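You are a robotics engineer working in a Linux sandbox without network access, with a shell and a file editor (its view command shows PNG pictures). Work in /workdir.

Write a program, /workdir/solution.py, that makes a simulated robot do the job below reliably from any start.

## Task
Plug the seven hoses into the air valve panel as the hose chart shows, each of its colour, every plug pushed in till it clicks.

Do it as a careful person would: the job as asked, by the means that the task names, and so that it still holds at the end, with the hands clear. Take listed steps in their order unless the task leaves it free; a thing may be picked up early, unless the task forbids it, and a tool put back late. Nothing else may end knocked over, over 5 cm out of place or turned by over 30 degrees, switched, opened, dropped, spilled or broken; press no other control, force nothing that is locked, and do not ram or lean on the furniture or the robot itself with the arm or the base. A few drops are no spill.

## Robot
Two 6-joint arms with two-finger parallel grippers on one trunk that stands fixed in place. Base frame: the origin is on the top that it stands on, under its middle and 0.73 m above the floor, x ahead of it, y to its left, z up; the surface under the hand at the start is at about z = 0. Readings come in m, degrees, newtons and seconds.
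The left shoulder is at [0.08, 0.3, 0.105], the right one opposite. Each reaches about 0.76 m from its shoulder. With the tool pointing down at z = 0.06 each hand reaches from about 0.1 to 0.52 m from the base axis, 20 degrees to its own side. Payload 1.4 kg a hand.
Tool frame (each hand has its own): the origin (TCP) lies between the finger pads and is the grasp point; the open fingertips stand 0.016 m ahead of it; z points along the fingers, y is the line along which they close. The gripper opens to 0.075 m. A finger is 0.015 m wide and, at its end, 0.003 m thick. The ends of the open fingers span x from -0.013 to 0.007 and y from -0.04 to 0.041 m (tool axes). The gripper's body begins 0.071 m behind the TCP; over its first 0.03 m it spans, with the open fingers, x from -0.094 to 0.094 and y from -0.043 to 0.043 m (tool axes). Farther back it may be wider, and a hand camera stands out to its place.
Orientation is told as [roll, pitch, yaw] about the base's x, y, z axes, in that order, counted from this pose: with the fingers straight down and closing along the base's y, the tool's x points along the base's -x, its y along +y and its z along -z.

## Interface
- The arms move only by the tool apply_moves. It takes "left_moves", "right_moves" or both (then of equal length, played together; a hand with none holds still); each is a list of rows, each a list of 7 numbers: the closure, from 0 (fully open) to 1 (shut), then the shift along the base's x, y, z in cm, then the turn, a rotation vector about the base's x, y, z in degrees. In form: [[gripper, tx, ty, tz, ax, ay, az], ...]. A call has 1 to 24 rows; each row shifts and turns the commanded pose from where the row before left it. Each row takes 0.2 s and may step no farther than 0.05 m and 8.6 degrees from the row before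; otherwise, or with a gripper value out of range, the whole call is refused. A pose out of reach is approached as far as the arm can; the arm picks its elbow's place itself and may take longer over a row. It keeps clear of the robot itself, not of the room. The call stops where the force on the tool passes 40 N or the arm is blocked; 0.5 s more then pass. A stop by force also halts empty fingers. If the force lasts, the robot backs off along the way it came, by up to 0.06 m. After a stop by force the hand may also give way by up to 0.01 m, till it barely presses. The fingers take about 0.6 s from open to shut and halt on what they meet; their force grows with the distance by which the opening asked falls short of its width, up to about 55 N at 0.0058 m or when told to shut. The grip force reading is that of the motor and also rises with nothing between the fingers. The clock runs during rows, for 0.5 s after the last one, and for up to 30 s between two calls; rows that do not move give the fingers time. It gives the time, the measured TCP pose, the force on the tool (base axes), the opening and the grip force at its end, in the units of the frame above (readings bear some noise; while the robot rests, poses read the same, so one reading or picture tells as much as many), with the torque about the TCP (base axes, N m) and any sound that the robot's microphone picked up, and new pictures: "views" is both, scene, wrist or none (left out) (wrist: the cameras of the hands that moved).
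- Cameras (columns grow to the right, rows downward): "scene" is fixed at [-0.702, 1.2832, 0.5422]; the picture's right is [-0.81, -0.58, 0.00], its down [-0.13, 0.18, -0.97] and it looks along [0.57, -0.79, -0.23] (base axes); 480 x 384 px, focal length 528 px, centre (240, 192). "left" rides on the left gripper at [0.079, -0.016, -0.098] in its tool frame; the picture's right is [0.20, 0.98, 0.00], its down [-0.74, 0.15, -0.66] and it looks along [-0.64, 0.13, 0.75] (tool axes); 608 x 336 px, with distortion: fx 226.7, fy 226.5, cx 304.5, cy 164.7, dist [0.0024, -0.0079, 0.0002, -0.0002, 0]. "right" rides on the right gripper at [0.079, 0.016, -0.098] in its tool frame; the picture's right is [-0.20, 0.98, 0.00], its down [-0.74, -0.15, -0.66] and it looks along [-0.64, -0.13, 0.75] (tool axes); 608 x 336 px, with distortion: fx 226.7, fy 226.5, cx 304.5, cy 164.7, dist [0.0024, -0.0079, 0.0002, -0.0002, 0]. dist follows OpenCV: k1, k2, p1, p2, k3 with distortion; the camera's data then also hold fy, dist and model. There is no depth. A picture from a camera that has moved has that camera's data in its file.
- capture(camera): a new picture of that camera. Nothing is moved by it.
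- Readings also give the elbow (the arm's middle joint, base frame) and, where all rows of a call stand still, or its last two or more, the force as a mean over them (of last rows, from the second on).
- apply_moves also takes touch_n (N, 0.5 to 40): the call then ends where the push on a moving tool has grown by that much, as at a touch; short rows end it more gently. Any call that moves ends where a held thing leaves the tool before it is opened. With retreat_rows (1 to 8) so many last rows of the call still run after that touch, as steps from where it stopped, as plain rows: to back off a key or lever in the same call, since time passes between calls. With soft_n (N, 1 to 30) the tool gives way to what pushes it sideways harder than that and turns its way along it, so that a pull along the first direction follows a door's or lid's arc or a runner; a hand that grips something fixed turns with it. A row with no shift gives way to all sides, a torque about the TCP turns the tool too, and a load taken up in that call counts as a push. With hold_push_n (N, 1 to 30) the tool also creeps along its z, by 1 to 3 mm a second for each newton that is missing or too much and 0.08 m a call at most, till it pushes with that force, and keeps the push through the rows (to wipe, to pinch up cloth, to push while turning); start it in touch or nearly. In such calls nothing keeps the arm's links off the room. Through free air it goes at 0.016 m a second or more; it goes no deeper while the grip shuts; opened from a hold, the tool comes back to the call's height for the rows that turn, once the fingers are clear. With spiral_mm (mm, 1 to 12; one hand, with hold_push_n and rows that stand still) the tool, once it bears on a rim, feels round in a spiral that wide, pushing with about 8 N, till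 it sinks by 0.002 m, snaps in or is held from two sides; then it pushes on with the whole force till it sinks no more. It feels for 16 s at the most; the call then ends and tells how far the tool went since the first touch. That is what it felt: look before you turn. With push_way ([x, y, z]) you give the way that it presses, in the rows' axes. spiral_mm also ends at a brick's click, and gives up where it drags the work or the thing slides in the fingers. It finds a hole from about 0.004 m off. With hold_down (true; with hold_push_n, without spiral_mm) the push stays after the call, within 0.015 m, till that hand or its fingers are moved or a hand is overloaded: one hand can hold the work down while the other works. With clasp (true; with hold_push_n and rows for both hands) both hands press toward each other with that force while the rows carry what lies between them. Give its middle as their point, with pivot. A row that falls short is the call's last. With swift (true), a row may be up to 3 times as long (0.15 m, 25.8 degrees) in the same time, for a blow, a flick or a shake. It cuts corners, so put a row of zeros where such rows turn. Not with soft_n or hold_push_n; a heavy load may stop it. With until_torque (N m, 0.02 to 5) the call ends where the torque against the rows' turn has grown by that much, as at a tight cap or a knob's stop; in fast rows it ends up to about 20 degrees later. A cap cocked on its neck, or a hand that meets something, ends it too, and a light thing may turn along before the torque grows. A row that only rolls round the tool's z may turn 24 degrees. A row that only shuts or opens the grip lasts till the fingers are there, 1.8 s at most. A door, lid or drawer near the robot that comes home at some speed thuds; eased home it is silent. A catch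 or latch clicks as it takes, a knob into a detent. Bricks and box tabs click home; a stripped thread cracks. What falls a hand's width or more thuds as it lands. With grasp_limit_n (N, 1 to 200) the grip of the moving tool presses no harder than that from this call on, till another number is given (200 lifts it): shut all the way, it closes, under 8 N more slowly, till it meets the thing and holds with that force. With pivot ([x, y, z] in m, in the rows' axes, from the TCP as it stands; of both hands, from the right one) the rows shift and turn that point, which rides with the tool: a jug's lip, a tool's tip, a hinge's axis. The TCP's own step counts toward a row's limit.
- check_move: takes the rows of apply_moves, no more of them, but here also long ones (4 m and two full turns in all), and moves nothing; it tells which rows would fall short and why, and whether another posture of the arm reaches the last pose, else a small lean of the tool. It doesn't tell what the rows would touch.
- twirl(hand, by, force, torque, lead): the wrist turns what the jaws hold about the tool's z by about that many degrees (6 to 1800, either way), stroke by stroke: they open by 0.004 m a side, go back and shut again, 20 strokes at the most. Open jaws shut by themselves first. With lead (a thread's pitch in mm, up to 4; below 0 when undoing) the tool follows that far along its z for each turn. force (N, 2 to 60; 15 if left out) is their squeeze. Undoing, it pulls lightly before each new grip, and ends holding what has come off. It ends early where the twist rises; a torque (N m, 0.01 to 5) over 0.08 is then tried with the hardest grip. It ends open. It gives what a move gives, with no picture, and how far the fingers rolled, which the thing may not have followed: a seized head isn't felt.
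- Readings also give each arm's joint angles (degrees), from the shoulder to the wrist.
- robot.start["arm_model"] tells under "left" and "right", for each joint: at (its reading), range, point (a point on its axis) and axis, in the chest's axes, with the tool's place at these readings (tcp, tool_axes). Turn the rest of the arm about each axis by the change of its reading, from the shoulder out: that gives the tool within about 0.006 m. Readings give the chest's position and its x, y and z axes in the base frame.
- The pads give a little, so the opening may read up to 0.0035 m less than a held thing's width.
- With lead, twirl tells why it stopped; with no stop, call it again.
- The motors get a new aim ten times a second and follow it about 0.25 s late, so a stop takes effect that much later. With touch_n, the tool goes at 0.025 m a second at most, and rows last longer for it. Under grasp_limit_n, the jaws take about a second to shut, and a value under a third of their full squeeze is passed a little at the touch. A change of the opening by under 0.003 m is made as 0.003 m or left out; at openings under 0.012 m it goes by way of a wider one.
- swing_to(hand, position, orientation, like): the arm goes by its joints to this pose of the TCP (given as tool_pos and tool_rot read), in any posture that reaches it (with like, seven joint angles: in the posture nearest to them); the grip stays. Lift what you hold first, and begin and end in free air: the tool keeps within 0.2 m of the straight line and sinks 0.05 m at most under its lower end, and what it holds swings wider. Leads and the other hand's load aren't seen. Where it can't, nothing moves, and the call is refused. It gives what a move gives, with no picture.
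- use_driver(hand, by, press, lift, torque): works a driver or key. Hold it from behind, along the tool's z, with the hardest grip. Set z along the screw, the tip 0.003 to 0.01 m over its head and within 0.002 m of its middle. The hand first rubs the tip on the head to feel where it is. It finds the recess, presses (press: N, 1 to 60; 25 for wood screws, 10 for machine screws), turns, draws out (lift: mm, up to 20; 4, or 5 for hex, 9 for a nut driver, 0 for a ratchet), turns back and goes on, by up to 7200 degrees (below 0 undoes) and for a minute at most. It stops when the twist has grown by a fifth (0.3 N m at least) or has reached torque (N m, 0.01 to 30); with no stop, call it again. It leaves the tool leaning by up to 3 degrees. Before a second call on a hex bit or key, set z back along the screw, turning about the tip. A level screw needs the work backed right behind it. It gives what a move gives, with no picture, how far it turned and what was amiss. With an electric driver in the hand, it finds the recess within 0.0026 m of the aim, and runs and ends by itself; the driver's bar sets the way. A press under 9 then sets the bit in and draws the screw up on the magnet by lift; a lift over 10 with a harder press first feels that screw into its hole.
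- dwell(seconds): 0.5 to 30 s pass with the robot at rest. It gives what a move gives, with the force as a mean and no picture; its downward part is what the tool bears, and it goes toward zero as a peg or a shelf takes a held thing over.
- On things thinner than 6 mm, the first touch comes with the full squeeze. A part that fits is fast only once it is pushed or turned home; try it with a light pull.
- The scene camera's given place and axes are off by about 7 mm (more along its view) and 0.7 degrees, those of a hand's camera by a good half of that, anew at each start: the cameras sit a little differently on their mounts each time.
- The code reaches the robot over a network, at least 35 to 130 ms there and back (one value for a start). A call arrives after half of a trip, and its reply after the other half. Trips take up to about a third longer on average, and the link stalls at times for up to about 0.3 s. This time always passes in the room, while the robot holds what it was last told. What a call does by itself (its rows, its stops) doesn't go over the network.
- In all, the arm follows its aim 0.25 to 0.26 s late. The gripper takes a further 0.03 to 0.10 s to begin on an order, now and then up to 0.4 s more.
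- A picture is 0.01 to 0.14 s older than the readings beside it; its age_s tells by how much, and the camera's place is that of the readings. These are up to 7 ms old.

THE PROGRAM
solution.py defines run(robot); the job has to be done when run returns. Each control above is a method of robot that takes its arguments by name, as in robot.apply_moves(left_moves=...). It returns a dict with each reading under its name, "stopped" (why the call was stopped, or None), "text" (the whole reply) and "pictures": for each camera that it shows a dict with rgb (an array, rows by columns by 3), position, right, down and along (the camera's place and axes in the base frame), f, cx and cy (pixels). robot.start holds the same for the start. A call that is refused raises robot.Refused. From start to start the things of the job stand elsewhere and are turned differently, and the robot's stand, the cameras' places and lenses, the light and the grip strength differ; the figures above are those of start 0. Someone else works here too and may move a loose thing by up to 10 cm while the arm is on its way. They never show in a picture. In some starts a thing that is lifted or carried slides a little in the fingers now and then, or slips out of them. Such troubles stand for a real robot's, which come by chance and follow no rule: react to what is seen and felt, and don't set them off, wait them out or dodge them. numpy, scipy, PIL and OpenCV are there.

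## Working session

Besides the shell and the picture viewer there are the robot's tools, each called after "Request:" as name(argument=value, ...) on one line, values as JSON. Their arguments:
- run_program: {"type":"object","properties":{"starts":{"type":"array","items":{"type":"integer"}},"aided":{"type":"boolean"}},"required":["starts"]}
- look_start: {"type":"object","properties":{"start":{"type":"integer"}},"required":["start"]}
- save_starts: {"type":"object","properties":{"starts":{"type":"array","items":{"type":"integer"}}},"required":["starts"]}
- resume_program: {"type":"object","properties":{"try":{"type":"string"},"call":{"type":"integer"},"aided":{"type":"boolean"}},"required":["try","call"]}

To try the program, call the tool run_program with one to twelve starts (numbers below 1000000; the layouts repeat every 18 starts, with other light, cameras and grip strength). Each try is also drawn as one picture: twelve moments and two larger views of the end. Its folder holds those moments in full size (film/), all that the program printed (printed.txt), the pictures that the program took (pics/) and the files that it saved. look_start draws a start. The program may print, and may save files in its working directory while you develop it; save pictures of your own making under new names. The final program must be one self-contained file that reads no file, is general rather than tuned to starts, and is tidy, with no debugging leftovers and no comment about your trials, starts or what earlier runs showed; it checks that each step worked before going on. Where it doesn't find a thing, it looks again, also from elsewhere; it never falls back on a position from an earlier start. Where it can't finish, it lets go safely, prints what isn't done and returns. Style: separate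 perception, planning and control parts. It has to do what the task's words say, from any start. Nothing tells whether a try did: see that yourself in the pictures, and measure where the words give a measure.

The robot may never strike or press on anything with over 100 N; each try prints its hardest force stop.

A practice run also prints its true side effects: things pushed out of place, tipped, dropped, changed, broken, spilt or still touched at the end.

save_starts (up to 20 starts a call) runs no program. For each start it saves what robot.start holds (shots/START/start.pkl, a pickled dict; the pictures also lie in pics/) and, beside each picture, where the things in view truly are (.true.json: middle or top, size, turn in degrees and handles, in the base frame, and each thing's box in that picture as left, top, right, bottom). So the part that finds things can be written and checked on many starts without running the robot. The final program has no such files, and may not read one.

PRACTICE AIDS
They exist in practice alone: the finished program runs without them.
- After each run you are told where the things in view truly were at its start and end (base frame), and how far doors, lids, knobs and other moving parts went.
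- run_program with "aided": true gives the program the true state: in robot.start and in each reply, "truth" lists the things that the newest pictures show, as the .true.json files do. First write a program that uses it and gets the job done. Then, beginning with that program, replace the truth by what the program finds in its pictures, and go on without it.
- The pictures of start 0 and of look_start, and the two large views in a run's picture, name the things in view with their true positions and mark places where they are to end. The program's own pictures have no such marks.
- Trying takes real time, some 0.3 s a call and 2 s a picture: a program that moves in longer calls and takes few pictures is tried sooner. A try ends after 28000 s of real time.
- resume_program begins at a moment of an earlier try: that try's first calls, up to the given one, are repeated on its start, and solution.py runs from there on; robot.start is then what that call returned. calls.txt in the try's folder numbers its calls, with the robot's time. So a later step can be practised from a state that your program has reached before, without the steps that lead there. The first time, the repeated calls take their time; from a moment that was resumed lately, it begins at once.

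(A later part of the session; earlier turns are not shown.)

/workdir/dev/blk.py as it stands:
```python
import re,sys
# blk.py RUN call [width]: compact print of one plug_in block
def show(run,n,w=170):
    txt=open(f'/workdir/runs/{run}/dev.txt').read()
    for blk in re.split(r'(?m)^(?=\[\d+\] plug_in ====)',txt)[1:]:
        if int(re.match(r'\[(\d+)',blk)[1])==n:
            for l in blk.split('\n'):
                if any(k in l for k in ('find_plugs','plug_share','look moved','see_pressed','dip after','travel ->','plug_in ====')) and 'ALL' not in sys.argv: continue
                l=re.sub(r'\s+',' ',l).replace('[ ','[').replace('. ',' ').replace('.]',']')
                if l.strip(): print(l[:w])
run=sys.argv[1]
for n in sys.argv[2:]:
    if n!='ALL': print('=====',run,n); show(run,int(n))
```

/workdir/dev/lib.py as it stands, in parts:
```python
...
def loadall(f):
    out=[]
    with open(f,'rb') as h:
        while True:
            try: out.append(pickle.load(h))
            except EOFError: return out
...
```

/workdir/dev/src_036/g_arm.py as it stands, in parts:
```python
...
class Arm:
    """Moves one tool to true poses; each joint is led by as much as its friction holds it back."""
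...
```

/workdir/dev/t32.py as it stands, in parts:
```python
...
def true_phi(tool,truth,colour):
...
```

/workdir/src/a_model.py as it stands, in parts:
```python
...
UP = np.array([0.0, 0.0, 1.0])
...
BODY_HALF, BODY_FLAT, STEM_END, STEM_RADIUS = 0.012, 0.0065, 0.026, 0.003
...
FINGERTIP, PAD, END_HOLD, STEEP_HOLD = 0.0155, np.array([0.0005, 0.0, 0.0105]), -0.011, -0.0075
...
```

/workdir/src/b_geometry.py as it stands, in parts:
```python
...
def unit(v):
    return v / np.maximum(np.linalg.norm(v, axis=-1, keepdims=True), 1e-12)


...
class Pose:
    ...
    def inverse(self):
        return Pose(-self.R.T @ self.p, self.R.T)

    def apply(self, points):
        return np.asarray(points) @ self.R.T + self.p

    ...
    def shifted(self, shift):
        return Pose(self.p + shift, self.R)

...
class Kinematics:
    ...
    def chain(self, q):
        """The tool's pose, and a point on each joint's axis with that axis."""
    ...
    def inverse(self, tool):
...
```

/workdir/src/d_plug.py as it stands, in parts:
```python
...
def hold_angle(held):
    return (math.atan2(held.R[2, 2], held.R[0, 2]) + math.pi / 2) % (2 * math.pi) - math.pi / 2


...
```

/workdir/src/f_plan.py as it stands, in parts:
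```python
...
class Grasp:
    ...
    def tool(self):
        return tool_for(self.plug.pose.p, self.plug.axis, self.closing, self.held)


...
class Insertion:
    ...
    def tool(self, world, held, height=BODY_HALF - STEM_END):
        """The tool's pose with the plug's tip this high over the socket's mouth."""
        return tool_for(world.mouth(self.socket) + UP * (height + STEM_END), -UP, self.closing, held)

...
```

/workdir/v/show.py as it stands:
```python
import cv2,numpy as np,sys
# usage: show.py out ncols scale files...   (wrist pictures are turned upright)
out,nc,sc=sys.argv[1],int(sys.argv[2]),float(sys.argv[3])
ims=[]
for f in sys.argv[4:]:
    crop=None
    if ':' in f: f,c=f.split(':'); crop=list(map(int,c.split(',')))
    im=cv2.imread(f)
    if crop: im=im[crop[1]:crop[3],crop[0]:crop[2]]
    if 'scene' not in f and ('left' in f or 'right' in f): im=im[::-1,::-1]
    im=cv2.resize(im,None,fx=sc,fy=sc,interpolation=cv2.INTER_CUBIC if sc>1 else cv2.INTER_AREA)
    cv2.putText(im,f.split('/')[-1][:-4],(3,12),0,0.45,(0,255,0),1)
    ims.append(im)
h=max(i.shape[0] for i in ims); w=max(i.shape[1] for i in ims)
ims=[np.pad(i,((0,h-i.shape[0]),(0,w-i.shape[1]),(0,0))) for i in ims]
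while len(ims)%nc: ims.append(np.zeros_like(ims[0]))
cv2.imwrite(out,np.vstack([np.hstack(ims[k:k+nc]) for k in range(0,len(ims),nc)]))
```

```bash
cd /workdir; cat > dev/t39.py <<'EOF'
# overshoot of wall swivels against the arm's compliance
exec(open('/workdir/dev/t32.py').read().split("if sys.argv[0]")[0])
rows=[]
for run in sys.argv[1:]:
    try: txt=open(f'/workdir/runs/{run}/dev.txt').read(); H=loadall(f'/workdir/runs/{run}/held.pkl')
    except Exception as e: continue
    ns=[h[0] for h in H]; job=pickle.load(open(sorted(glob.glob(f'/workdir/runs/{run}/ck_*.pkl'))[0],'rb'))
    for m in re.finditer(r'(?m)^\[(\d+)\] +stand_up (\w+)?.*sense (\S+) slope (\d+) end (\d+)',txt):
        if m[2]=='table': continue
        k=[i for i,n in enumerate(ns) if n>int(m[1])]
        if len(k)<2 or ns[k[1]]-ns[k[0]]>8: continue
        b,a=H[k[0]],H[k[1]]
        if len(a)<8 or abs(hold_angle(a[4])-hold_angle(b[4]))<0.2: continue
        tb,ta=true_phi(b[5],b[6],b[3]),true_phi(a[5],a[6],a[3])
        if tb is None or ta is None: continue
        K=job.calibration.kinematics[a[1]]; tool=a[5].shifted(-0.035*UP); q=K.inverse(tool)
        if q is None: continue
        _,at,axes=K.chain(q); inward=unit(np.cross(tool.R[:,1],UP)); tip=(tool@a[4]).apply(UP*STEM_END); pad=tool.apply(PAD)
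        load=np.cross(axes,tip-at)@inward/Arm.STIFFNESS
        comp=(np.cross(axes,pad-at)@inward)@np.radians(load)*1000
        sense=int(m[3]); end=int(m[5])
        rows.append((comp,(end-ta)*sense,run,a[0],a[1][0],m[2],sense,int(m[4]),end,round(tb),round(ta),np.round(load*3.5,1)))
rows.sort(key=lambda r:r[0])
for r in rows: print('%.1f mm/N over %4.0f'%r[:2],*r[2:])
EOF
python3 dev/t39.py $(cd runs; ls -d 036_* 035_*) 2>&1 | cut -c1-150
```

```text
4.0 mm/N over  -46 035_start23 882 l None 1 70 80 125 126 [ 0.5 -0.1 -0.4 -2.1 -3.3  0. ]
4.4 mm/N over    3 036_start59 121 l wall -1 25 90 -1 93 [-0.6 -0.  -0.1 -0.9  4.1  0. ]
4.5 mm/N over    2 035_start23 888 l None 1 55 80 126 78 [ 0.5 -0.  -0.1 -0.6 -4.3 -0. ]
4.6 mm/N over    2 035_start23 847 l None -1 25 80 -2 82 [-0.6 -0.  -0.  -0.1  4.3  0. ]
4.6 mm/N over    2 035_start23 319 l None -1 25 80 2 82 [-0.6 -0.  -0.  -0.2  4.3 -0. ]
4.6 mm/N over    2 035_start23 278 l None -1 25 70 -1 72 [-0.6  0.   0.1  0.6  4.3  0. ]
4.7 mm/N over    6 035_start33 689 l None -1 25 80 -1 86 [-0.6  0.   0.2  1.   4.2 -0. ]
4.7 mm/N over    5 036_start69 31 l wall -1 25 80 -1 85 [-0.6  0.   0.2  1.   4.2 -0. ]
4.7 mm/N over    3 035_start31 1086 l None 1 25 90 170 87 [ 0.5  0.1  0.2  1.5 -4.3  0. ]
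4.7 mm/N over   13 035_start31 946 l None 1 25 90 171 77 [ 0.5  0.1  0.2  1.4 -4.3 -0. ]
4.8 mm/N over  -15 035_start22 2321 l None -1 25 90 11 75 [-0.6  0.1  0.2  1.5  4.2  0. ]
4.8 mm/N over   11 035_start29 1851 r None -1 25 80 9 91 [-0.6  0.   0.1  0.6  4.5 -0. ]
4.8 mm/N over   18 035_start31 908 l None 1 25 90 167 72 [ 0.5  0.1  0.2  1.4 -4.4  0. ]
4.8 mm/N over  -22 035_start22 1213 l None -1 55 80 58 58 [-0.6  0.1  0.3  1.5  3.8 -0. ]
4.8 mm/N over   -2 035_start29 1807 r None -1 25 70 -1 68 [-0.6  0.1  0.2  1.4  4.2 -0. ]
4.9 mm/N over   23 035_start29 1231 r None 1 25 80 173 57 [ 0.5 -0.1 -0.2 -1.5 -4.3 -0. ]
5.0 mm/N over   10 036_start54 314 r wall 1 25 80 170 70 [ 0.6 -0.1 -0.2 -1.5 -4.3  0. ]
5.1 mm/N over   22 035_start29 2794 r None -1 25 70 50 92 [-0.7  0.1  0.2  1.3  4.3 -0. ]
5.2 mm/N over    4 035_start33 502 l None -1 25 80 0 84 [-0.8  0.   0.1  0.9  4.3 -0. ]
5.2 mm/N over  -21 035_start27 1161 r None -1 25 90 4 69 [-0.8  0.   0.1  0.8  4.2 -0. ]
5.2 mm/N over  -96 035_start22 1298 r None 1 25 60 156 156 [-0.7 -0.1 -0.4 -2.3  3.7 -0. ]
5.3 mm/N over    4 035_start21 1624 l None 1 25 70 159 66 [ 0.5 -0.1 -0.3 -2.4 -4.   0. ]
5.4 mm/N over -128 035_start22 1620 r None 1 25 60 190 188 [-0.7 -0.1 -0.4 -2.5  3.7 -0. ]
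5.4 mm/N over   51 035_start22 1219 l None -1 25 80 58 131 [-0.6  0.1  0.3  2.   4.1 -0. ]
5.4 mm/N over    6 035_start29 1138 r None 1 25 80 172 74 [ 0.8 -0.  -0.1 -1.  -4.3 -0. ]
5.4 mm/N over   50 035_start29 2187 r None 1 25 60 9 10 [-0.6 -0.1 -0.4 -2.7  3.6 -0. ]
5.5 mm/N over    6 036_start63 146 r wall 1 25 80 169 74 [ 0.6 -0.1 -0.3 -2.1 -4.1 -0. ]
5.5 mm/N over   -0 035_start31 751 l None -1 25 80 0 80 [-0.6 -0.1 -0.4 -2.5  3.9 -0. ]
5.5 mm/N over    4 035_start22 247 l None -1 25 80 10 84 [-0.8  0.1  0.3  1.7  4.1  0. ]
5.5 mm/N over   -3 035_start29 877 l None 1 70 60 78 63 [ 0.6 -0.1 -0.5 -3.1 -3.5  0. ]
5.6 mm/N over   -5 035_start22 409 r None 1 70 60 79 65 [-0.7 -0.1 -0.4 -2.6  3.6 -0. ]
5.6 mm/N over    2 035_start27 545 r None -1 25 80 10 82 [-0.8  0.1  0.2  1.4  4.3 -0. ]
5.6 mm/N over  -16 035_start22 1251 r None 1 25 60 144 76 [-0.8 -0.1 -0.4 -2.4  3.8  0. ]
5.6 mm/N over    8 035_start31 454 l None -1 25 80 0 88 [-0.8 -0.1 -0.3 -2.   4.1 -0. ]
5.6 mm/N over   14 035_start31 522 l None -1 25 80 -2 94 [-0.7 -0.1 -0.3 -2.2  4.1  0. ]
5.6 mm/N over   14 036_start57 26 l wall 1 25 80 172 66 [ 0.6 -0.1 -0.4 -2.6 -3.9 -0. ]
5.7 mm/N over    5 035_start19 404 l None 1 25 80 171 75 [ 0.5 -0.1 -0.4 -2.8 -3.9  0. ]
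5.8 mm/N over   11 036_start56 110 r wall -1 40 80 61 91 [-0.8  0.1  0.3  1.7  4.2 -0. ]
5.8 mm/N over   -1 035_start19 243 l None 1 25 80 171 81 [ 0.8 -0.1 -0.3 -2.1 -4.1 -0. ]
5.8 mm/N over    6 036_start55 25 l wall 1 25 80 170 74 [ 0.5 -0.1 -0.4 -3.  -3.8  0. ]
5.8 mm/N over   13 035_start21 431 l None 1 25 80 170 67 [ 0.8 -0.1 -0.3 -2.2 -4.1 -0. ]
5.8 mm/N over  -15 035_start22 285 l None -1 25 70 -1 55 [-0.8  0.1  0.3  2.1  4.  -0. ]
5.8 mm/N over   28 035_start33 1160 r None -1 25 90 45 118 [-0.8  0.1  0.4  2.4  3.8  0. ]
5.9 mm/N over   22 035_start27 1072 r None 1 25 90 170 68 [ 0.6 -0.1 -0.4 -2.8 -3.9  0. ]
5.9 mm/N over    3 035_start21 1497 l None 1 25 90 171 87 [ 0.6 -0.1 -0.5 -3.2 -3.6 -0. ]
5.9 mm/N over    4 035_start19 781 r None -1 25 80 53 84 [-0.8  0.1  0.3  2.1  4.1 -0. ]
6.0 mm/N over   20 036_start54 272 r wall -1 25 90 12 110 [ 0.9  0.1  0.3  2.2 -3.9 -0. ]
6.0 mm/N over  -88 035_start29 2252 r None 1 25 60 148 148 [-0.4 -0.2 -0.6 -3.8  3.   0. ]
6.1 mm/N over   13 035_start23 1073 l None 1 25 70 166 57 [-0.7 -0.1 -0.4 -2.7  3.9 -0. ]
6.1 mm/N over   -1 035_start23 1268 r None 1 25 70 153 71 [-0.7 -0.1 -0.4 -2.9  3.8 -0. ]
6.1 mm/N over   -5 035_start19 495 r None 1 25 80 171 85 [ 0.6 -0.1 -0.5 -3.  -3.7  0. ]
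6.1 mm/N over    2 035_start22 1163 r None 1 25 80 160 78 [ 0.6 -0.1 -0.5 -3.1 -3.8 -0. ]
6.1 mm/N over  -13 035_start19 328 r None 1 25 80 170 93 [ 0.8 -0.1 -0.4 -2.4 -4.  -0. ]
6.2 mm/N over  -81 035_start29 2571 r None 1 25 70 152 151 [-0.6 -0.1 -0.5 -3.4  3.4 -0. ]
6.2 mm/N over    3 035_start22 1677 r None 1 25 80 171 77 [ 0.6 -0.1 -0.5 -3.1 -3.7 -0. ]
6.2 mm/N over    1 035_start23 1175 l None 1 25 70 159 69 [-0.7 -0.1 -0.4 -3.   3.7  0. ]
6.2 mm/N over    6 036_start55 269 r wall 1 25 80 171 74 [ 0.7 -0.1 -0.5 -3.1 -3.8  0. ]
6.2 mm/N over    7 036_start60 335 r wall 1 25 80 172 73 [ 0.6 -0.1 -0.5 -3.1 -3.7 -0. ]
6.2 mm/N over    1 035_start27 363 l None 1 25 80 172 79 [ 0.8 -0.1 -0.4 -2.7 -3.9 -0. ]
6.2 mm/N over   -3 035_start21 788 r None 1 25 70 180 73 [-0.6 -0.1 -0.5 -3.2  3.6  0. ]
6.2 mm/N over    4 035_start23 534 r None 1 25 70 157 66 [-0.9 -0.1 -0.4 -2.4  3.8 -0. ]
6.2 mm/N over    0 035_start22 346 r None 1 25 80 170 80 [ 0.8 -0.1 -0.4 -2.5 -4.   0. ]
6.2 mm/N over    6 036_start69 332 r wall 1 70 70 83 64 [-0.8 -0.1 -0.4 -2.7  3.7  0. ]
6.2 mm/N over  -64 036_start69 75 r wall 1 25 70 174 134 [-0.8 -0.1 -0.4 -2.8  3.8  0. ]
6.2 mm/N over  -14 035_start23 1213 l None 1 55 70 97 84 [-0.5 -0.2 -0.6 -3.6  3.1 -0. ]
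6.2 mm/N over   31 036_start56 192 r wall 1 14 60 169 29 [-1.1 -0.1 -0.2 -1.8  3.8 -0. ]
6.2 mm/N over  -12 036_start69 324 r wall 1 25 70 170 82 [-0.8 -0.1 -0.4 -2.8  3.8  0. ]
6.2 mm/N over  -16 035_start22 1259 r None 1 70 60 76 76 [-1.  -0.1 -0.3 -2.   3.8 -0. ]
6.2 mm/N over  -16 035_start22 1267 r None 1 70 60 76 76 [-1.  -0.1 -0.3 -1.9  3.9 -0. ]
6.3 mm/N over   -8 035_start22 399 r None 1 70 70 85 78 [-0.7 -0.1 -0.5 -3.1  3.6 -0. ]
6.3 mm/N over    5 035_start33 814 r None 1 25 70 158 65 [ 0.6 -0.1 -0.5 -3.3 -3.6 -0. ]
6.3 mm/N over   22 036_start69 91 r wall 1 55 70 115 48 [-0.8 -0.1 -0.4 -2.6  3.9  0. ]
6.3 mm/N over   11 035_start21 641 r None 1 25 80 171 69 [ 0.8 -0.1 -0.4 -2.6 -4.  -0. ]
6.3 mm/N over  -45 036_start69 83 r wall 1 55 70 134 115 [-0.8 -0.1 -0.4 -2.6  3.8  0. ]
6.3 mm/N over  -15 035_start22 391 r None 1 25 70 168 85 [-0.6 -0.1 -0.5 -3.3  3.6  0. ]
6.3 mm/N over    5 035_start19 599 r None 1 25 90 171 85 [ 0.6 -0.1 -0.5 -3.4 -3.5  0. ]
6.3 mm/N over   16 035_start19 768 r None 1 40 70 148 54 [-0.6 -0.1 -0.5 -3.3  3.7 -0. ]
6.3 mm/N over   17 035_start21 829 r None 1 25 80 170 63 [ 0.5 -0.1 -0.5 -3.6 -3.5  0. ]
6.3 mm/N over   19 036_start56 101 r wall 1 25 80 172 61 [ 0.5 -0.1 -0.5 -3.6 -3.5 -0. ]
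6.4 mm/N over   11 035_start19 292 l None 1 70 80 56 69 [-0.7 -0.1 -0.5 -3.2  3.5  0. ]
6.4 mm/N over   11 035_start27 765 l None 1 25 80 172 69 [ 0.6 -0.1 -0.5 -3.4 -3.6 -0. ]
6.4 mm/N over    3 035_start27 988 r None 1 40 70 135 67 [-1.  -0.1 -0.3 -2.3  3.9 -0. ]
6.4 mm/N over    3 035_start19 678 r None 1 40 80 144 77 [ 0.5 -0.1 -0.5 -3.6 -3.5 -0. ]
6.4 mm/N over    8 036_start63 25 l wall 1 25 80 170 72 [ 0.5 -0.1 -0.6 -3.6 -3.4 -0. ]
6.5 mm/N over    5 035_start23 1132 l None 1 25 70 150 65 [-0.5 -0.2 -0.6 -3.9  3.3  0. ]
6.5 mm/N over   15 035_start27 1006 r None 1 70 70 99 55 [-0.9 -0.1 -0.4 -2.7  3.8 -0. ]
6.5 mm/N over  -18 035_start21 936 r None 1 25 90 172 108 [-0.6 -0.2 -0.6 -3.7  3.2 -0. ]
6.5 mm/N over    3 035_start27 512 r None 1 25 80 171 77 [-0.8 -0.1 -0.4 -2.9  3.8  0. ]
6.5 mm/N over   14 035_start19 284 l None 1 25 80 170 66 [-0.7 -0.1 -0.5 -3.4  3.5  0. ]
6.5 mm/N over    2 035_start21 1835 l None 1 25 80 153 78 [-0.9 -0.1 -0.4 -2.8  3.8  0. ]
6.5 mm/N over   10 035_start29 1004 l None 1 25 70 151 60 [ 0.8 -0.1 -0.4 -3.1 -3.8  0. ]
6.6 mm/N over   12 036_start60 64 l wall 1 25 80 164 68 [-0.8 -0.1 -0.4 -3.   3.6 -0. ]
6.6 mm/N over  -21 035_start29 1530 r None 1 25 80 177 101 [-0.7 -0.1 -0.5 -3.4  3.5 -0. ]
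6.6 mm/N over  -16 035_start27 673 l None 1 25 80 162 96 [-0.9 -0.1 -0.4 -2.9  3.8  0. ]
6.6 mm/N over    0 036_start56 118 r wall 1 70 70 91 70 [-0.9 -0.1 -0.4 -2.9  3.7 -0. ]
6.6 mm/N over   -8 036_start54 63 r wall 1 25 80 171 88 [-0.7 -0.1 -0.5 -3.4  3.6 -0. ]
6.6 mm/N over   12 035_start22 1785 r None 1 25 80 159 68 [-0.8 -0.1 -0.4 -3.   3.8 -0. ]
6.6 mm/N over    2 035_start23 568 r None 1 25 70 149 68 [-1.  -0.1 -0.3 -2.5  4.   0. ]
6.6 mm/N over    0 035_start33 585 r None 1 25 80 170 80 [ 0.8 -0.1 -0.4 -3.  -3.7 -0. ]
6.6 mm/N over    2 036_start57 200 l wall 1 25 80 173 78 [-0.9 -0.1 -0.4 -2.9  3.8  0. ]
6.6 mm/N over   -1 035_start33 1169 r None 1 55 80 118 81 [-0.7 -0.1 -0.5 -3.5  3.5  0. ]
6.6 mm/N over  -84 035_start21 2011 l None 1 25 70 166 154 [-1.  -0.1 -0.3 -2.4  4.   0. ]
6.6 mm/N over    4 035_start23 962 r None 1 55 80 124 76 [-0.8 -0.1 -0.5 -3.2  3.7 -0. ]
6.6 mm/N over  -18 035_start22 494 r None 1 55 90 130 108 [-0.7 -0.2 -0.6 -3.7  3.2  0. ]
6.6 mm/N over    5 036_start56 27 l wall 1 25 80 171 75 [-0.7 -0.1 -0.5 -3.5  3.6 -0. ]
6.6 mm/N over    5 036_start58 25 l wall 1 25 80 171 75 [-0.7 -0.1 -0.5 -3.5  3.6  0. ]
6.6 mm/N over    2 035_start33 772 l None 1 25 90 168 88 [-0.7 -0.2 -0.5 -3.5  3.4  0. ]
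6.6 mm/N over    1 035_start22 450 l None 1 25 80 161 79 [-0.7 -0.1 -0.5 -3.5  3.5  0. ]
6.6 mm/N over  -12 035_start21 944 r None 1 55 90 108 102 [-0.6 -0.2 -0.6 -3.8  3.  -0. ]
6.6 mm/N over    0 035_start27 486 r None 1 25 80 172 80 [-0.8 -0.1 -0.4 -3.   3.8  0. ]
6.6 mm/N over  -10 035_start21 603 r None 1 25 80 169 90 [-0.8 -0.1 -0.4 -3.1  3.8 -0. ]
6.6 mm/N over   -2 035_start23 510 r None 1 55 70 114 72 [-1.  -0.1 -0.4 -2.6  3.9  0. ]
6.6 mm/N over    5 036_start60 297 l wall 1 25 80 172 75 [-0.9 -0.1 -0.4 -3.   3.7  0. ]
6.6 mm/N over  -19 035_start22 502 r None 1 70 90 109 109 [-0.7 -0.2 -0.5 -3.7  3.3 -0. ]
6.6 mm/N over  -13 035_start21 952 r None 1 70 90 102 103 [-0.6 -0.2 -0.6 -3.8  3.1 -0. ]
6.6 mm/N over    8 036_start69 238 r wall 1 14 70 161 62 [-1.  -0.1 -0.3 -2.3  4.  -0. ]
6.7 mm/N over    9 035_start33 548 l None 1 25 80 172 71 [-0.6 -0.2 -0.6 -3.8  3.3  0. ]
6.7 mm/N over    1 035_start33 1110 r None 1 25 80 172 79 [ 0.7 -0.1 -0.5 -3.6 -3.4 -0. ]
6.7 mm/N over   11 035_start27 920 r None 1 25 80 170 69 [-0.8 -0.1 -0.4 -3.   3.9 -0. ]
6.7 mm/N over  -18 035_start22 510 r None 1 70 90 108 108 [-0.7 -0.2 -0.5 -3.7  3.3  0. ]
6.7 mm/N over    4 036_start70 297 l wall 1 25 80 173 76 [-0.4 -0.2 -0.6 -4.2  3.   0. ]
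6.7 mm/N over   -9 035_start22 2168 l None 1 70 90 100 99 [-0.6 -0.2 -0.6 -4.   2.9 -0. ]
6.7 mm/N over   -2 035_start31 1294 r None 1 25 70 162 72 [-1.  -0.1 -0.3 -2.2  4.1 -0. ]
6.7 mm/N over    4 036_start59 87 l wall 1 25 80 172 76 [-0.6 -0.2 -0.6 -3.7  3.4 -0. ]
6.7 mm/N over  -10 035_start22 723 r None 1 25 80 156 90 [-0.7 -0.1 -0.5 -3.6  3.5 -0. ]
6.7 mm/N over   -1 036_start60 25 l wall 1 25 80 172 81 [-0.7 -0.1 -0.5 -3.5  3.6  0. ]
6.7 mm/N over   -4 035_start22 864 r None 1 25 90 171 94 [-0.7 -0.2 -0.6 -3.8  3.2  0. ]
6.7 mm/N over    2 036_start57 263 r wall 1 25 80 170 78 [-0.6 -0.1 -0.5 -3.7  3.4 -0. ]
6.7 mm/N over    9 035_start22 1809 r None 1 25 80 150 71 [-0.9 -0.1 -0.4 -2.9  3.8  0. ]
6.7 mm/N over    1 036_start56 69 l wall 1 25 80 166 79 [-0.9 -0.1 -0.4 -3.   3.9  0. ]
6.7 mm/N over    4 035_start23 1015 l None 1 25 70 147 66 [-0.4 -0.2 -0.6 -4.2  3.1 -0. ]
6.7 mm/N over    0 036_start57 230 l wall 1 14 80 178 80 [-0.9 -0.1 -0.4 -3.   3.9 -0. ]
6.7 mm/N over   11 035_start27 732 l None 1 40 90 142 79 [-1.  -0.1 -0.4 -2.8  3.6  0. ]
6.8 mm/N over   35 035_start33 1148 r None 1 55 80 108 45 [ 0.6 -0.1 -0.6 -3.8 -3.3 -0. ]
6.8 mm/N over    9 035_start21 2457 l None 1 25 80 147 71 [-0.8 -0.1 -0.4 -3.2  3.9  0. ]
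6.8 mm/N over    1 036_start55 233 r wall 1 14 80 174 79 [-1.  -0.1 -0.4 -2.7  3.9  0. ]
6.8 mm/N over    3 036_start63 279 l wall 1 14 80 171 77 [-1.  -0.1 -0.3 -2.6  3.9  0. ]
6.8 mm/N over  -10 035_start22 2148 l None 1 25 90 158 100 [-0.5 -0.2 -0.6 -4.1  3.1 -0. ]
6.8 mm/N over    5 035_start29 144 l None 1 25 70 150 65 [ 1.  -0.1 -0.4 -2.8 -3.8 -0. ]
6.8 mm/N over  -16 035_start21 1363 r None 1 40 80 148 96 [-0.9 -0.1 -0.4 -2.9  3.8  0. ]
6.8 mm/N over  -64 035_start19 819 l None 1 25 80 151 144 [-1.  -0.1 -0.3 -2.5  3.8  0. ]
6.8 mm/N over  -74 035_start22 1889 r None 1 25 90 157 164 [-1.  -0.1 -0.4 -3.   3.6  0. ]
6.8 mm/N over   -1 035_start22 536 r None 1 25 90 171 91 [-0.6 -0.2 -0.6 -3.9  3.2  0. ]
6.8 mm/N over    4 035_start19 372 l None 1 25 90 183 86 [-0.7 -0.2 -0.6 -3.8  3.3 -0. ]
6.8 mm/N over    5 036_start70 63 l wall 1 25 80 171 75 [-0.4 -0.2 -0.6 -4.3  3.  -0. ]
6.8 mm/N over   11 035_start21 2361 r None 1 25 90 163 79 [-0.6 -0.2 -0.6 -3.9  3.2  0. ]
6.8 mm/N over   -4 035_start27 1038 l None 1 25 80 160 84 [-0.5 -0.2 -0.6 -4.1  3.2  0. ]
6.8 mm/N over    5 035_start29 1044 l None 1 25 80 171 75 [ 0.7 -0.2 -0.5 -3.7 -3.4 -0. ]
6.8 mm/N over    8 036_start63 315 r wall 1 25 80 170 72 [-0.5 -0.2 -0.6 -4.   3.2  0. ]
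6.9 mm/N over    7 035_start23 437 l None 1 25 90 172 83 [-0.6 -0.2 -0.6 -4.   3.1 -0. ]
6.9 mm/N over    5 036_start70 147 l wall -1 25 90 1 95 [-0.4 -0.2 -0.7 -4.4  2.8  0. ]
6.9 mm/N over  -74 035_start22 1897 r None 1 70 90 164 164 [-1.  -0.1 -0.4 -2.7  3.9 -0.1]
6.9 mm/N over   11 035_start29 1338 r None 1 70 80 74 69 [-0.5 -0.2 -0.7 -4.2  2.8 -0. ]
6.9 mm/N over    4 035_start29 1693 l None 1 25 80 170 76 [ 0.6 -0.2 -0.6 -3.8 -3.3 -0. ]
6.9 mm/N over    0 035_start23 702 l None 1 25 90 170 90 [-0.6 -0.2 -0.6 -4.   3.1 -0. ]
6.9 mm/N over    7 035_start19 827 l None 1 55 80 144 73 [-1.  -0.1 -0.3 -2.5  3.9 -0. ]
6.9 mm/N over    7 035_start21 2295 r None 1 25 80 171 73 [-0.7 -0.1 -0.6 -3.8  3.6  0. ]
6.9 mm/N over   12 036_start69 126 r wall 1 14 70 159 58 [-1.1 -0.1 -0.3 -2.2  4.   0. ]
6.9 mm/N over    2 035_start22 798 r None 1 25 90 170 88 [-0.6 -0.2 -0.6 -3.9  3.3  0. ]
6.9 mm/N over  -97 035_start29 2458 r None 1 25 70 162 167 [-0.2 -0.2 -0.7 -4.6  2.6 -0. ]
6.9 mm/N over    6 036_start63 254 l wall 1 25 80 161 74 [-1.  -0.1 -0.4 -2.7  3.9  0. ]
6.9 mm/N over   -3 035_start22 556 r None 1 55 90 91 93 [-0.7 -0.1 -0.6 -3.9  3.3 -0. ]
7.0 mm/N over   10 036_start54 26 r wall 1 25 80 171 70 [-0.5 -0.2 -0.6 -4.1  3.2 -0. ]
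7.0 mm/N over   -8 035_start22 1742 r None 1 25 80 163 88 [-0.5 -0.2 -0.6 -4.2  3.   0. ]
7.0 mm/N over   -8 035_start22 1742 r None 1 25 80 163 88 [-0.5 -0.2 -0.6 -4.2  3.   0. ]
7.0 mm/N over  115 036_start54 464 r wall 1 70 90 -25 -25 [-0.5 -0.2 -0.7 -4.2  2.9 -0.1]
7.0 mm/N over    2 035_start19 455 l None 1 55 90 138 88 [-0.6 -0.2 -0.6 -4.2  3.   0. ]
7.0 mm/N over    4 036_start70 238 l wall -1 25 90 -1 94 [ 0.5 -0.2 -0.7 -4.4 -2.6  0. ]
7.0 mm/N over    4 035_start19 641 r None 1 70 80 116 76 [-0.5 -0.2 -0.6 -4.1  3.2  0. ]
7.0 mm/N over   17 035_start21 1250 r None 1 25 90 154 73 [-1.  -0.1 -0.4 -3.2  3.8  0. ]
7.1 mm/N over    4 035_start29 28 l None 1 25 80 170 76 [ 0.6 -0.2 -0.6 -4.1 -3.2 -0. ]
7.1 mm/N over    5 035_start23 727 l None 1 25 70 162 65 [-0.3 -0.2 -0.7 -4.7  2.5  0. ]
7.1 mm/N over   -3 036_start64 28 r wall -1 25 80 -1 77 [ 0.5 -0.2 -0.7 -4.3 -2.9 -0. ]
7.1 mm/N over    2 035_start23 923 r None 1 25 80 172 78 [ 0.6 -0.2 -0.6 -4.1 -3.1 -0. ]
7.2 mm/N over   -1 035_start21 1544 l None 1 70 80 118 81 [-0.4 -0.2 -0.7 -4.4  3.   0. ]
7.2 mm/N over   -5 036_start67 296 l wall 1 25 80 168 85 [-0.5 -0.2 -0.7 -4.4  3.   0. ]
7.2 mm/N over    0 035_start29 1773 l None 1 25 80 160 80 [ 0.5 -0.2 -0.6 -4.3 -3.1 -0. ]
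7.2 mm/N over   19 035_start23 356 r None 1 25 80 169 61 [ 0.7 -0.2 -0.6 -4.1 -3.2  0. ]
7.2 mm/N over   21 035_start22 1208 l None 1 25 80 170 59 [-0.4 -0.2 -0.7 -4.5  3.   0. ]
7.2 mm/N over   30 036_start59 35 l wall 1 70 80 112 50 [-0.4 -0.2 -0.7 -4.5  2.8  0. ]
7.2 mm/N over    2 035_start31 1115 l None -1 25 80 0 82 [ 0.7 -0.2 -0.6 -4.1 -3.1  0. ]
7.2 mm/N over   -4 035_start29 1740 l None 1 55 80 123 84 [ 0.5 -0.2 -0.7 -4.3 -3.   0. ]
7.2 mm/N over    1 035_start22 1143 r None 1 25 80 168 79 [-0.4 -0.2 -0.7 -4.5  2.8  0. ]
7.3 mm/N over    5 035_start19 565 l None 1 25 80 172 75 [-0.4 -0.2 -0.7 -4.5  2.9 -0. ]
7.3 mm/N over   17 035_start29 74 r None 1 55 80 124 63 [-0.4 -0.2 -0.7 -4.6  2.6  0. ]
7.4 mm/N over   13 035_start21 2176 r None 1 25 90 172 77 [-0.5 -0.2 -0.7 -4.6  2.7  0. ]
7.4 mm/N over    4 036_start56 285 l wall 1 25 90 170 86 [-0.4 -0.2 -0.7 -4.7  2.5 -0. ]
7.4 mm/N over    6 036_start70 190 l wall 1 25 80 171 74 [ 0.2 -0.2 -0.7 -4.9 -2.3 -0. ]
7.4 mm/N over  -11 036_start67 54 l wall -1 25 80 -1 69 [ 0.6 -0.2 -0.7 -4.4 -2.8 -0. ]
7.4 mm/N over    0 035_start22 2285 l None 1 25 90 171 90 [-0.4 -0.2 -0.7 -4.7  2.7  0. ]
7.4 mm/N over    3 035_start29 1186 r None 1 25 80 165 77 [-0.4 -0.2 -0.7 -4.6  2.7  0. ]
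7.4 mm/N over   13 035_start29 2768 r None -1 70 70 48 83 [ 0.8 -0.2 -0.5 -4.4 -2.6 -0. ]
7.4 mm/N over    3 035_start29 1277 r None 1 70 90 89 87 [-0.4 -0.2 -0.7 -4.7  2.4  0. ]
7.5 mm/N over    1 035_start31 606 l None 1 25 80 170 79 [-0.4 -0.2 -0.7 -4.8  2.5 -0. ]
7.5 mm/N over    3 035_start31 646 l None -1 25 80 1 83 [ 0.5 -0.2 -0.7 -4.6 -2.5  0. ]
7.5 mm/N over  -14 035_start33 862 l None 1 70 80 102 94 [-0.3 -0.2 -0.7 -4.8  2.3 -0. ]
7.5 mm/N over   21 035_start31 555 r None 1 25 70 161 49 [ 0.6 -0.2 -0.6 -4.6 -2.6  0. ]
7.5 mm/N over  -12 036_start70 247 l wall 1 70 90 93 102 [-0.2 -0.2 -0.8 -5.   2.   0. ]
7.6 mm/N over  114 035_start21 2707 l None 1 25 90 0 -24 [ 0.6 -0.2 -0.6 -4.9 -2.   0. ]
7.6 mm/N over  -94 035_start21 2707 l None -1 25 70 0 -24 [ 0.6 -0.2 -0.6 -4.9 -2.   0. ]
7.6 mm/N over   -8 035_start33 651 l None -1 25 70 0 62 [ 0.7 -0.2 -0.6 -4.7 -2.4 -0. ]
7.6 mm/N over   -0 036_start70 27 l wall -1 25 80 0 80 [ 0.4 -0.2 -0.7 -4.8 -2.4 -0. ]
7.7 mm/N over    4 035_start33 987 l None 1 25 80 178 76 [-0.3 -0.2 -0.7 -5.   2.3 -0. ]
7.7 mm/N over  -30 035_start27 996 r None -1 70 70 67 40 [ 0.6 -0.2 -0.6 -5.1 -2.  -0. ]
7.7 mm/N over   16 035_start23 1205 l None -1 55 80 69 96 [ 0.6 -0.2 -0.7 -4.8 -2.2 -0. ]
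7.8 mm/N over   -1 035_start23 1046 l None 1 25 70 171 71 [-0.2 -0.2 -0.8 -5.3  1.9  0. ]
7.8 mm/N over  -22 035_start29 2760 r None -1 25 70 1 48 [ 0.5 -0.2 -0.7 -5.  -2.  -0. ]
7.8 mm/N over   -5 035_start27 1113 r None -1 25 70 0 65 [ 0.5 -0.2 -0.6 -5.2 -1.8 -0. ]
7.9 mm/N over    1 035_start23 625 l None 1 25 90 168 89 [-0.3 -0.2 -0.8 -5.1  2.1  0. ]
7.9 mm/N over    2 035_start29 1106 r None -1 25 80 10 82 [ 0.6 -0.2 -0.6 -5.  -2.2 -0. ]
7.9 mm/N over   11 035_start33 1073 l None 1 25 90 171 79 [-0.3 -0.2 -0.8 -5.2  2.1 -0. ]
7.9 mm/N over   -4 035_start23 469 l None -1 25 80 0 76 [ 0.5 -0.2 -0.7 -5.1 -2.1 -0. ]
7.9 mm/N over   -2 036_start54 97 r wall -1 25 80 -1 78 [ 0.5 -0.2 -0.6 -5.2 -2.   0. ]
8.0 mm/N over   13 035_start29 1239 r None -1 70 80 56 93 [ 0.6 -0.2 -0.6 -5.1 -2.1  0. ]
8.0 mm/N over    2 035_start29 1970 r None 1 25 80 169 78 [-0.3 -0.2 -0.8 -5.2  2.1 -0. ]
8.0 mm/N over   31 036_start59 26 l wall -1 25 80 -2 111 [ 0.5 -0.2 -0.7 -5.1 -2.1  0. ]
8.1 mm/N over   -1 036_start59 47 l wall -1 70 80 49 79 [ 0.5 -0.2 -0.7 -5.2 -2.  -0. ]
8.1 mm/N over    1 036_start64 304 r wall 1 40 80 166 79 [-0.2 -0.2 -0.8 -5.3  1.7 -0. ]
8.4 mm/N over    2 035_start31 498 l None 1 25 80 172 78 [-0.2 -0.2 -0.8 -5.6  1.4 -0. ]
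8.5 mm/N over    3 035_start31 788 l None 1 70 90 129 87 [ 0.2 -0.2 -0.9 -5.5 -1.3  0. ]
```

```bash
cd /workdir; awk '/^\[(5[0-9]|6[0-9]|7[0-9]|8[0-9]|9[0-3])\]/' runs/036_start69/dev.txt | cut -c1-220; python3 dev/blk.py 036_start69 2>/dev/null | head -3; sed -n '68,76p' runs/036_start69/calls.txt | cut -c1-260
```

```text
[50]   dip after 0 nudges from [-0.5 -0.  -2.8] to [-0.7  0.2 -4.7] tilt [-3.1  1.5] F [-2.7  2.6  6.2]
[51]    > heard: snap
[51]   press -> (0.014, 20) tip [ -3.    3.5 -19.3] tilt [-1.2  1.5] F [-0.7  1.1 26.6] w 11.9 (5.8s)
[52]   press -> (0.013, 0) tip [ -1.4  -0.5 -13.3] tilt [-0.7  0.4] F [0.4 1.7 4.3] w 11.9 (2.5s)
[54]  insert -> True (104.1s)
[54] plug_in ==== (Hose(colour='blue', sockets=(2, 9)), None, 0) sim 99 real 235 pics 12
[55]   travel -> left [166.  62. 110.] h -111 lean 0 F [-0.1 -0.4  0.7] (5.4s)
[57]   travel -> left [233. -88. 110.] h -24 lean 26 F [-2.2  1.3  0.6] (4.6s)
[58]   find_plugs -> 2 views: blue [219.   2.  11.] ax[-9.6  1.  -2.6] sc 0.95 
[58]   plug_share -> blue [219.   2.  10.] 0.8794671893119812 
[58]   plug_share -> blue [219.   2.  10.] 0.9140705466270447 
[58]  scan -> blue [219.   2.  10.] ax[-9.6  1.  -2.6] sc 0.95| truth d[-3.  3.  0.] tilt 75 (est 75) views 2 sure 1 (15.3s)
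[59]  travel -> left [213. 458. 190.] h 46 lean 23 F [1.4 0.2 1.1] (8.2s)
[59]  take right blue [219.   2.  10.] ax[-9.6  1.  -2.6] sc 0.95 | p[-10.3   0.   12.4] phi 170 along -11.0 | tool [228.   1.  23.] h 174 lean 5 o 30 ol 1 cost 3.2 gap 39 side 1
[61]   travel -> right [228.   1.  68.] h 174 lean 5 F [-0.3 -2.1 -0.6] (11.1s)
[62]   find_again -> True blue [215.   4.   9.] ax[-9.4  1.1 -3.1] sc 0.95 drop 0.0 err [  1.7   6.9 -42. ] | truth d[1. 1. 0.] tilt 75 (est 72) (2.2s)
[64]   find_again -> True blue [215.   3.   9.] ax[-9.6  1.2 -2.6] sc 0.95 drop 0.0 err [ 1.8 -0.2 -0.5] | truth d[1. 1. 1.] tilt 75 (est 75) (1.6s)
[66]  take -> p[-9.3 -0.  12.3] phi 173 along -9.9 w 11.9 (25.0s)
[66]  stand_up wall [-105.  -60.] sense 1 slope 25 end 70
[68]   travel -> right [223.   8.  65.] h 0 lean 18 F [0.9 0.2 1.4] (24.4s)
[69]   look moved [ 4.8  0.9 -1.6]
[69]   measure_held -> p[-9.3  0.  12.3] phi 173 along -9.9 w 11.9 | truth d[-2.  0.  1.] tilt 67 (est 66) 
[75]   look moved [-0.2 -1.6 -1.1]
[75]    UNCLEAR p[-2.   0.  19.7] phi 104 along -9.5
[75]   measure_held -> p[-2.   0.  19.7] phi 104 along -9.5 w 11.6 | truth d[-2. -0.  8.] tilt 60 (est 30) 
[75]  stand_up wall [-105.  -36.] sense 1 slope 55 end 70
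[76]   travel -> right [227.  33.  78.] h 0 lean 21 F [0.4 0.3 1. ] (6.5s)
[77]   look moved [0.6 0.2 0.6]
[77]    UNCLEAR p[-4.6  0.  18.6] phi 122 along -9.6
[77]   measure_held -> p[-4.6  0.  18.6] phi 122 along -9.6 w 11.6 | truth d[-6.  0.  5.] tilt 65 (est 52) 
[83]   look moved [-0.  -0.9 -0.9]
[83]    UNCLEAR p[-1.9  0.  19.7] phi 104 along -9.5
[83]   measure_held -> p[-1.9  0.  19.7] phi 104 along -9.5 w 11.6 | truth d[-6.  1.  5.] tilt 43 (est 32) 
[83]  stand_up wall [-105.  -36.] sense 1 slope 55 end 70
[84]   travel -> right [227.  33.  78.] h 0 lean 21 F [0.3 1.1 0.3] (5.2s)
[85]   look moved [0.5 0.3 0.4]
[85]    UNCLEAR p[-4.6  0.  20.9] phi 116 along -11.5
[85]   measure_held -> p[-4.6  0.  20.9] phi 116 along -11.5 w 11.6 | truth d[-11.   1.   6.] tilt 46 (est 46) 
[91]   look moved [-0.4 -1.  -0.7]
[91]    UNCLEAR p[ 2.2 -0.3 14.3] phi 66 along -4.1
[91]   measure_held -> p[ 4.4  0.  21.3] phi 70 along -11.5 w 11.6 | truth d[-4.  0.  8.] tilt 22 (est 0) 
[91]  insert 9 [343.  70.  73.] h -15 lean 20 land None curl None
[92]   travel -> right [344.  75. 101.] h -15 lean 20 F [-0.5 -1.9 -0.1] (9.5s)
[93]   look moved [-3.5  0.6  0.9]
[93]    UNCLEAR p[ 0.6 -1.2 20.7] phi 89 along -10.2
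[93]   measure_held -> p[ 4.4  0.  21.3] phi 70 along -11.5 w 11.6 | truth d[-3.  0.  7.] tilt 21 (est 0) 
68 136.4 s apply_moves
69 136.5 s capture
70 137.8 s apply_moves
71 139.4 s apply_moves
72 144.6 s apply_moves
73 145.4 s apply_moves
74 147.4 s apply_moves
75 147.4 s capture
76 149.9 s apply_moves
```

```bash
cd /workdir; cat v/p.sh; ls runs/036_start69 | head -30; cat dev/t33.py
```

```text
#!/bin/bash
# p.sh run ncols scale crop calls... 
r=$(ls -d /workdir/runs/$1* | head -1); nc=$2; sc=$3; crop=$4; shift 4; f=""
for n in "$@"; do p=$(ls $r/p*.jpg | awk -v n=$n -F/ 'substr($NF,2,4)+0>=n{print;exit}'); if [ "$crop" = "-" ]; then f="$f $p"; else f="$f $p:$crop"; fi; done
python3 /workdir/v/show.py /workdir/v/a.png $nc $sc $f
calls.txt
ck_105.pkl
ck_11.pkl
ck_219.pkl
ck_274.pkl
ck_300.pkl
ck_366.pkl
ck_54.pkl
dev.txt
film
film.png
flex.pkl
held.pkl
lens.pkl
nudge.pkl
p0002_left.jpg
p0005_right.jpg
p0009_left.jpg
p0011_left.jpg
p0014_left.jpg
p0017_left.jpg
p0021_left.jpg
p0025_left.jpg
p0031_left.jpg
p0036_left.jpg
p0042_left.jpg
p0045_left.jpg
p0056_left.jpg
p0058_left.jpg
p0062_right.jpg
# overlays of held views: t33.py RUN:call ...
exec(open('/workdir/dev/t32.py').read())
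ims=[]
for arg in sys.argv[1:]:
    run,want=arg.split(':'); run=run.replace('_','_start')
    for n,side,v,colour,exp,tool,truth,w in loadall(f'/workdir/runs/{run}/held.pkl'):
        if n==int(want):
            v=revive(v); h,c=fit_held_plug(v,colour,exp,off_pads)
            marks=[(plugpts(v,exp)[::2],(0,255,0))]+([(plugpts(v,h),(255,255,255))] if h else [])
            im=zoom(v,np.array([0,0,0.012]),(36,58),4,marks,flip=False)
            cv2.putText(im,'%s %s e%.0f t%s'%(arg[4:],side[0],D(hold_angle(exp)),round(true_phi(tool,truth,colour) or 0)),(3,14),0,0.5,(255,255,255),1)
            cv2.putText(im,'none' if h is None else '%.0f al %.1f %s w%.1f'%(D(hold_angle(h)),hold_place(h)*1000,c,w*1000),(3,30),0,0.5,(255,255,255),1); ims.append(im)
while len(ims)%6: ims.append(ims[0]*0)
cv2.imwrite('/workdir/v/a.png',np.vstack([np.hstack(ims[k:k+6]) for k in range(0,len(ims),6)]))
```

```bash
cd /workdir; v/p.sh 036_start69 2 1.3 - 64 69 75 77
```

```text
(no output)
```

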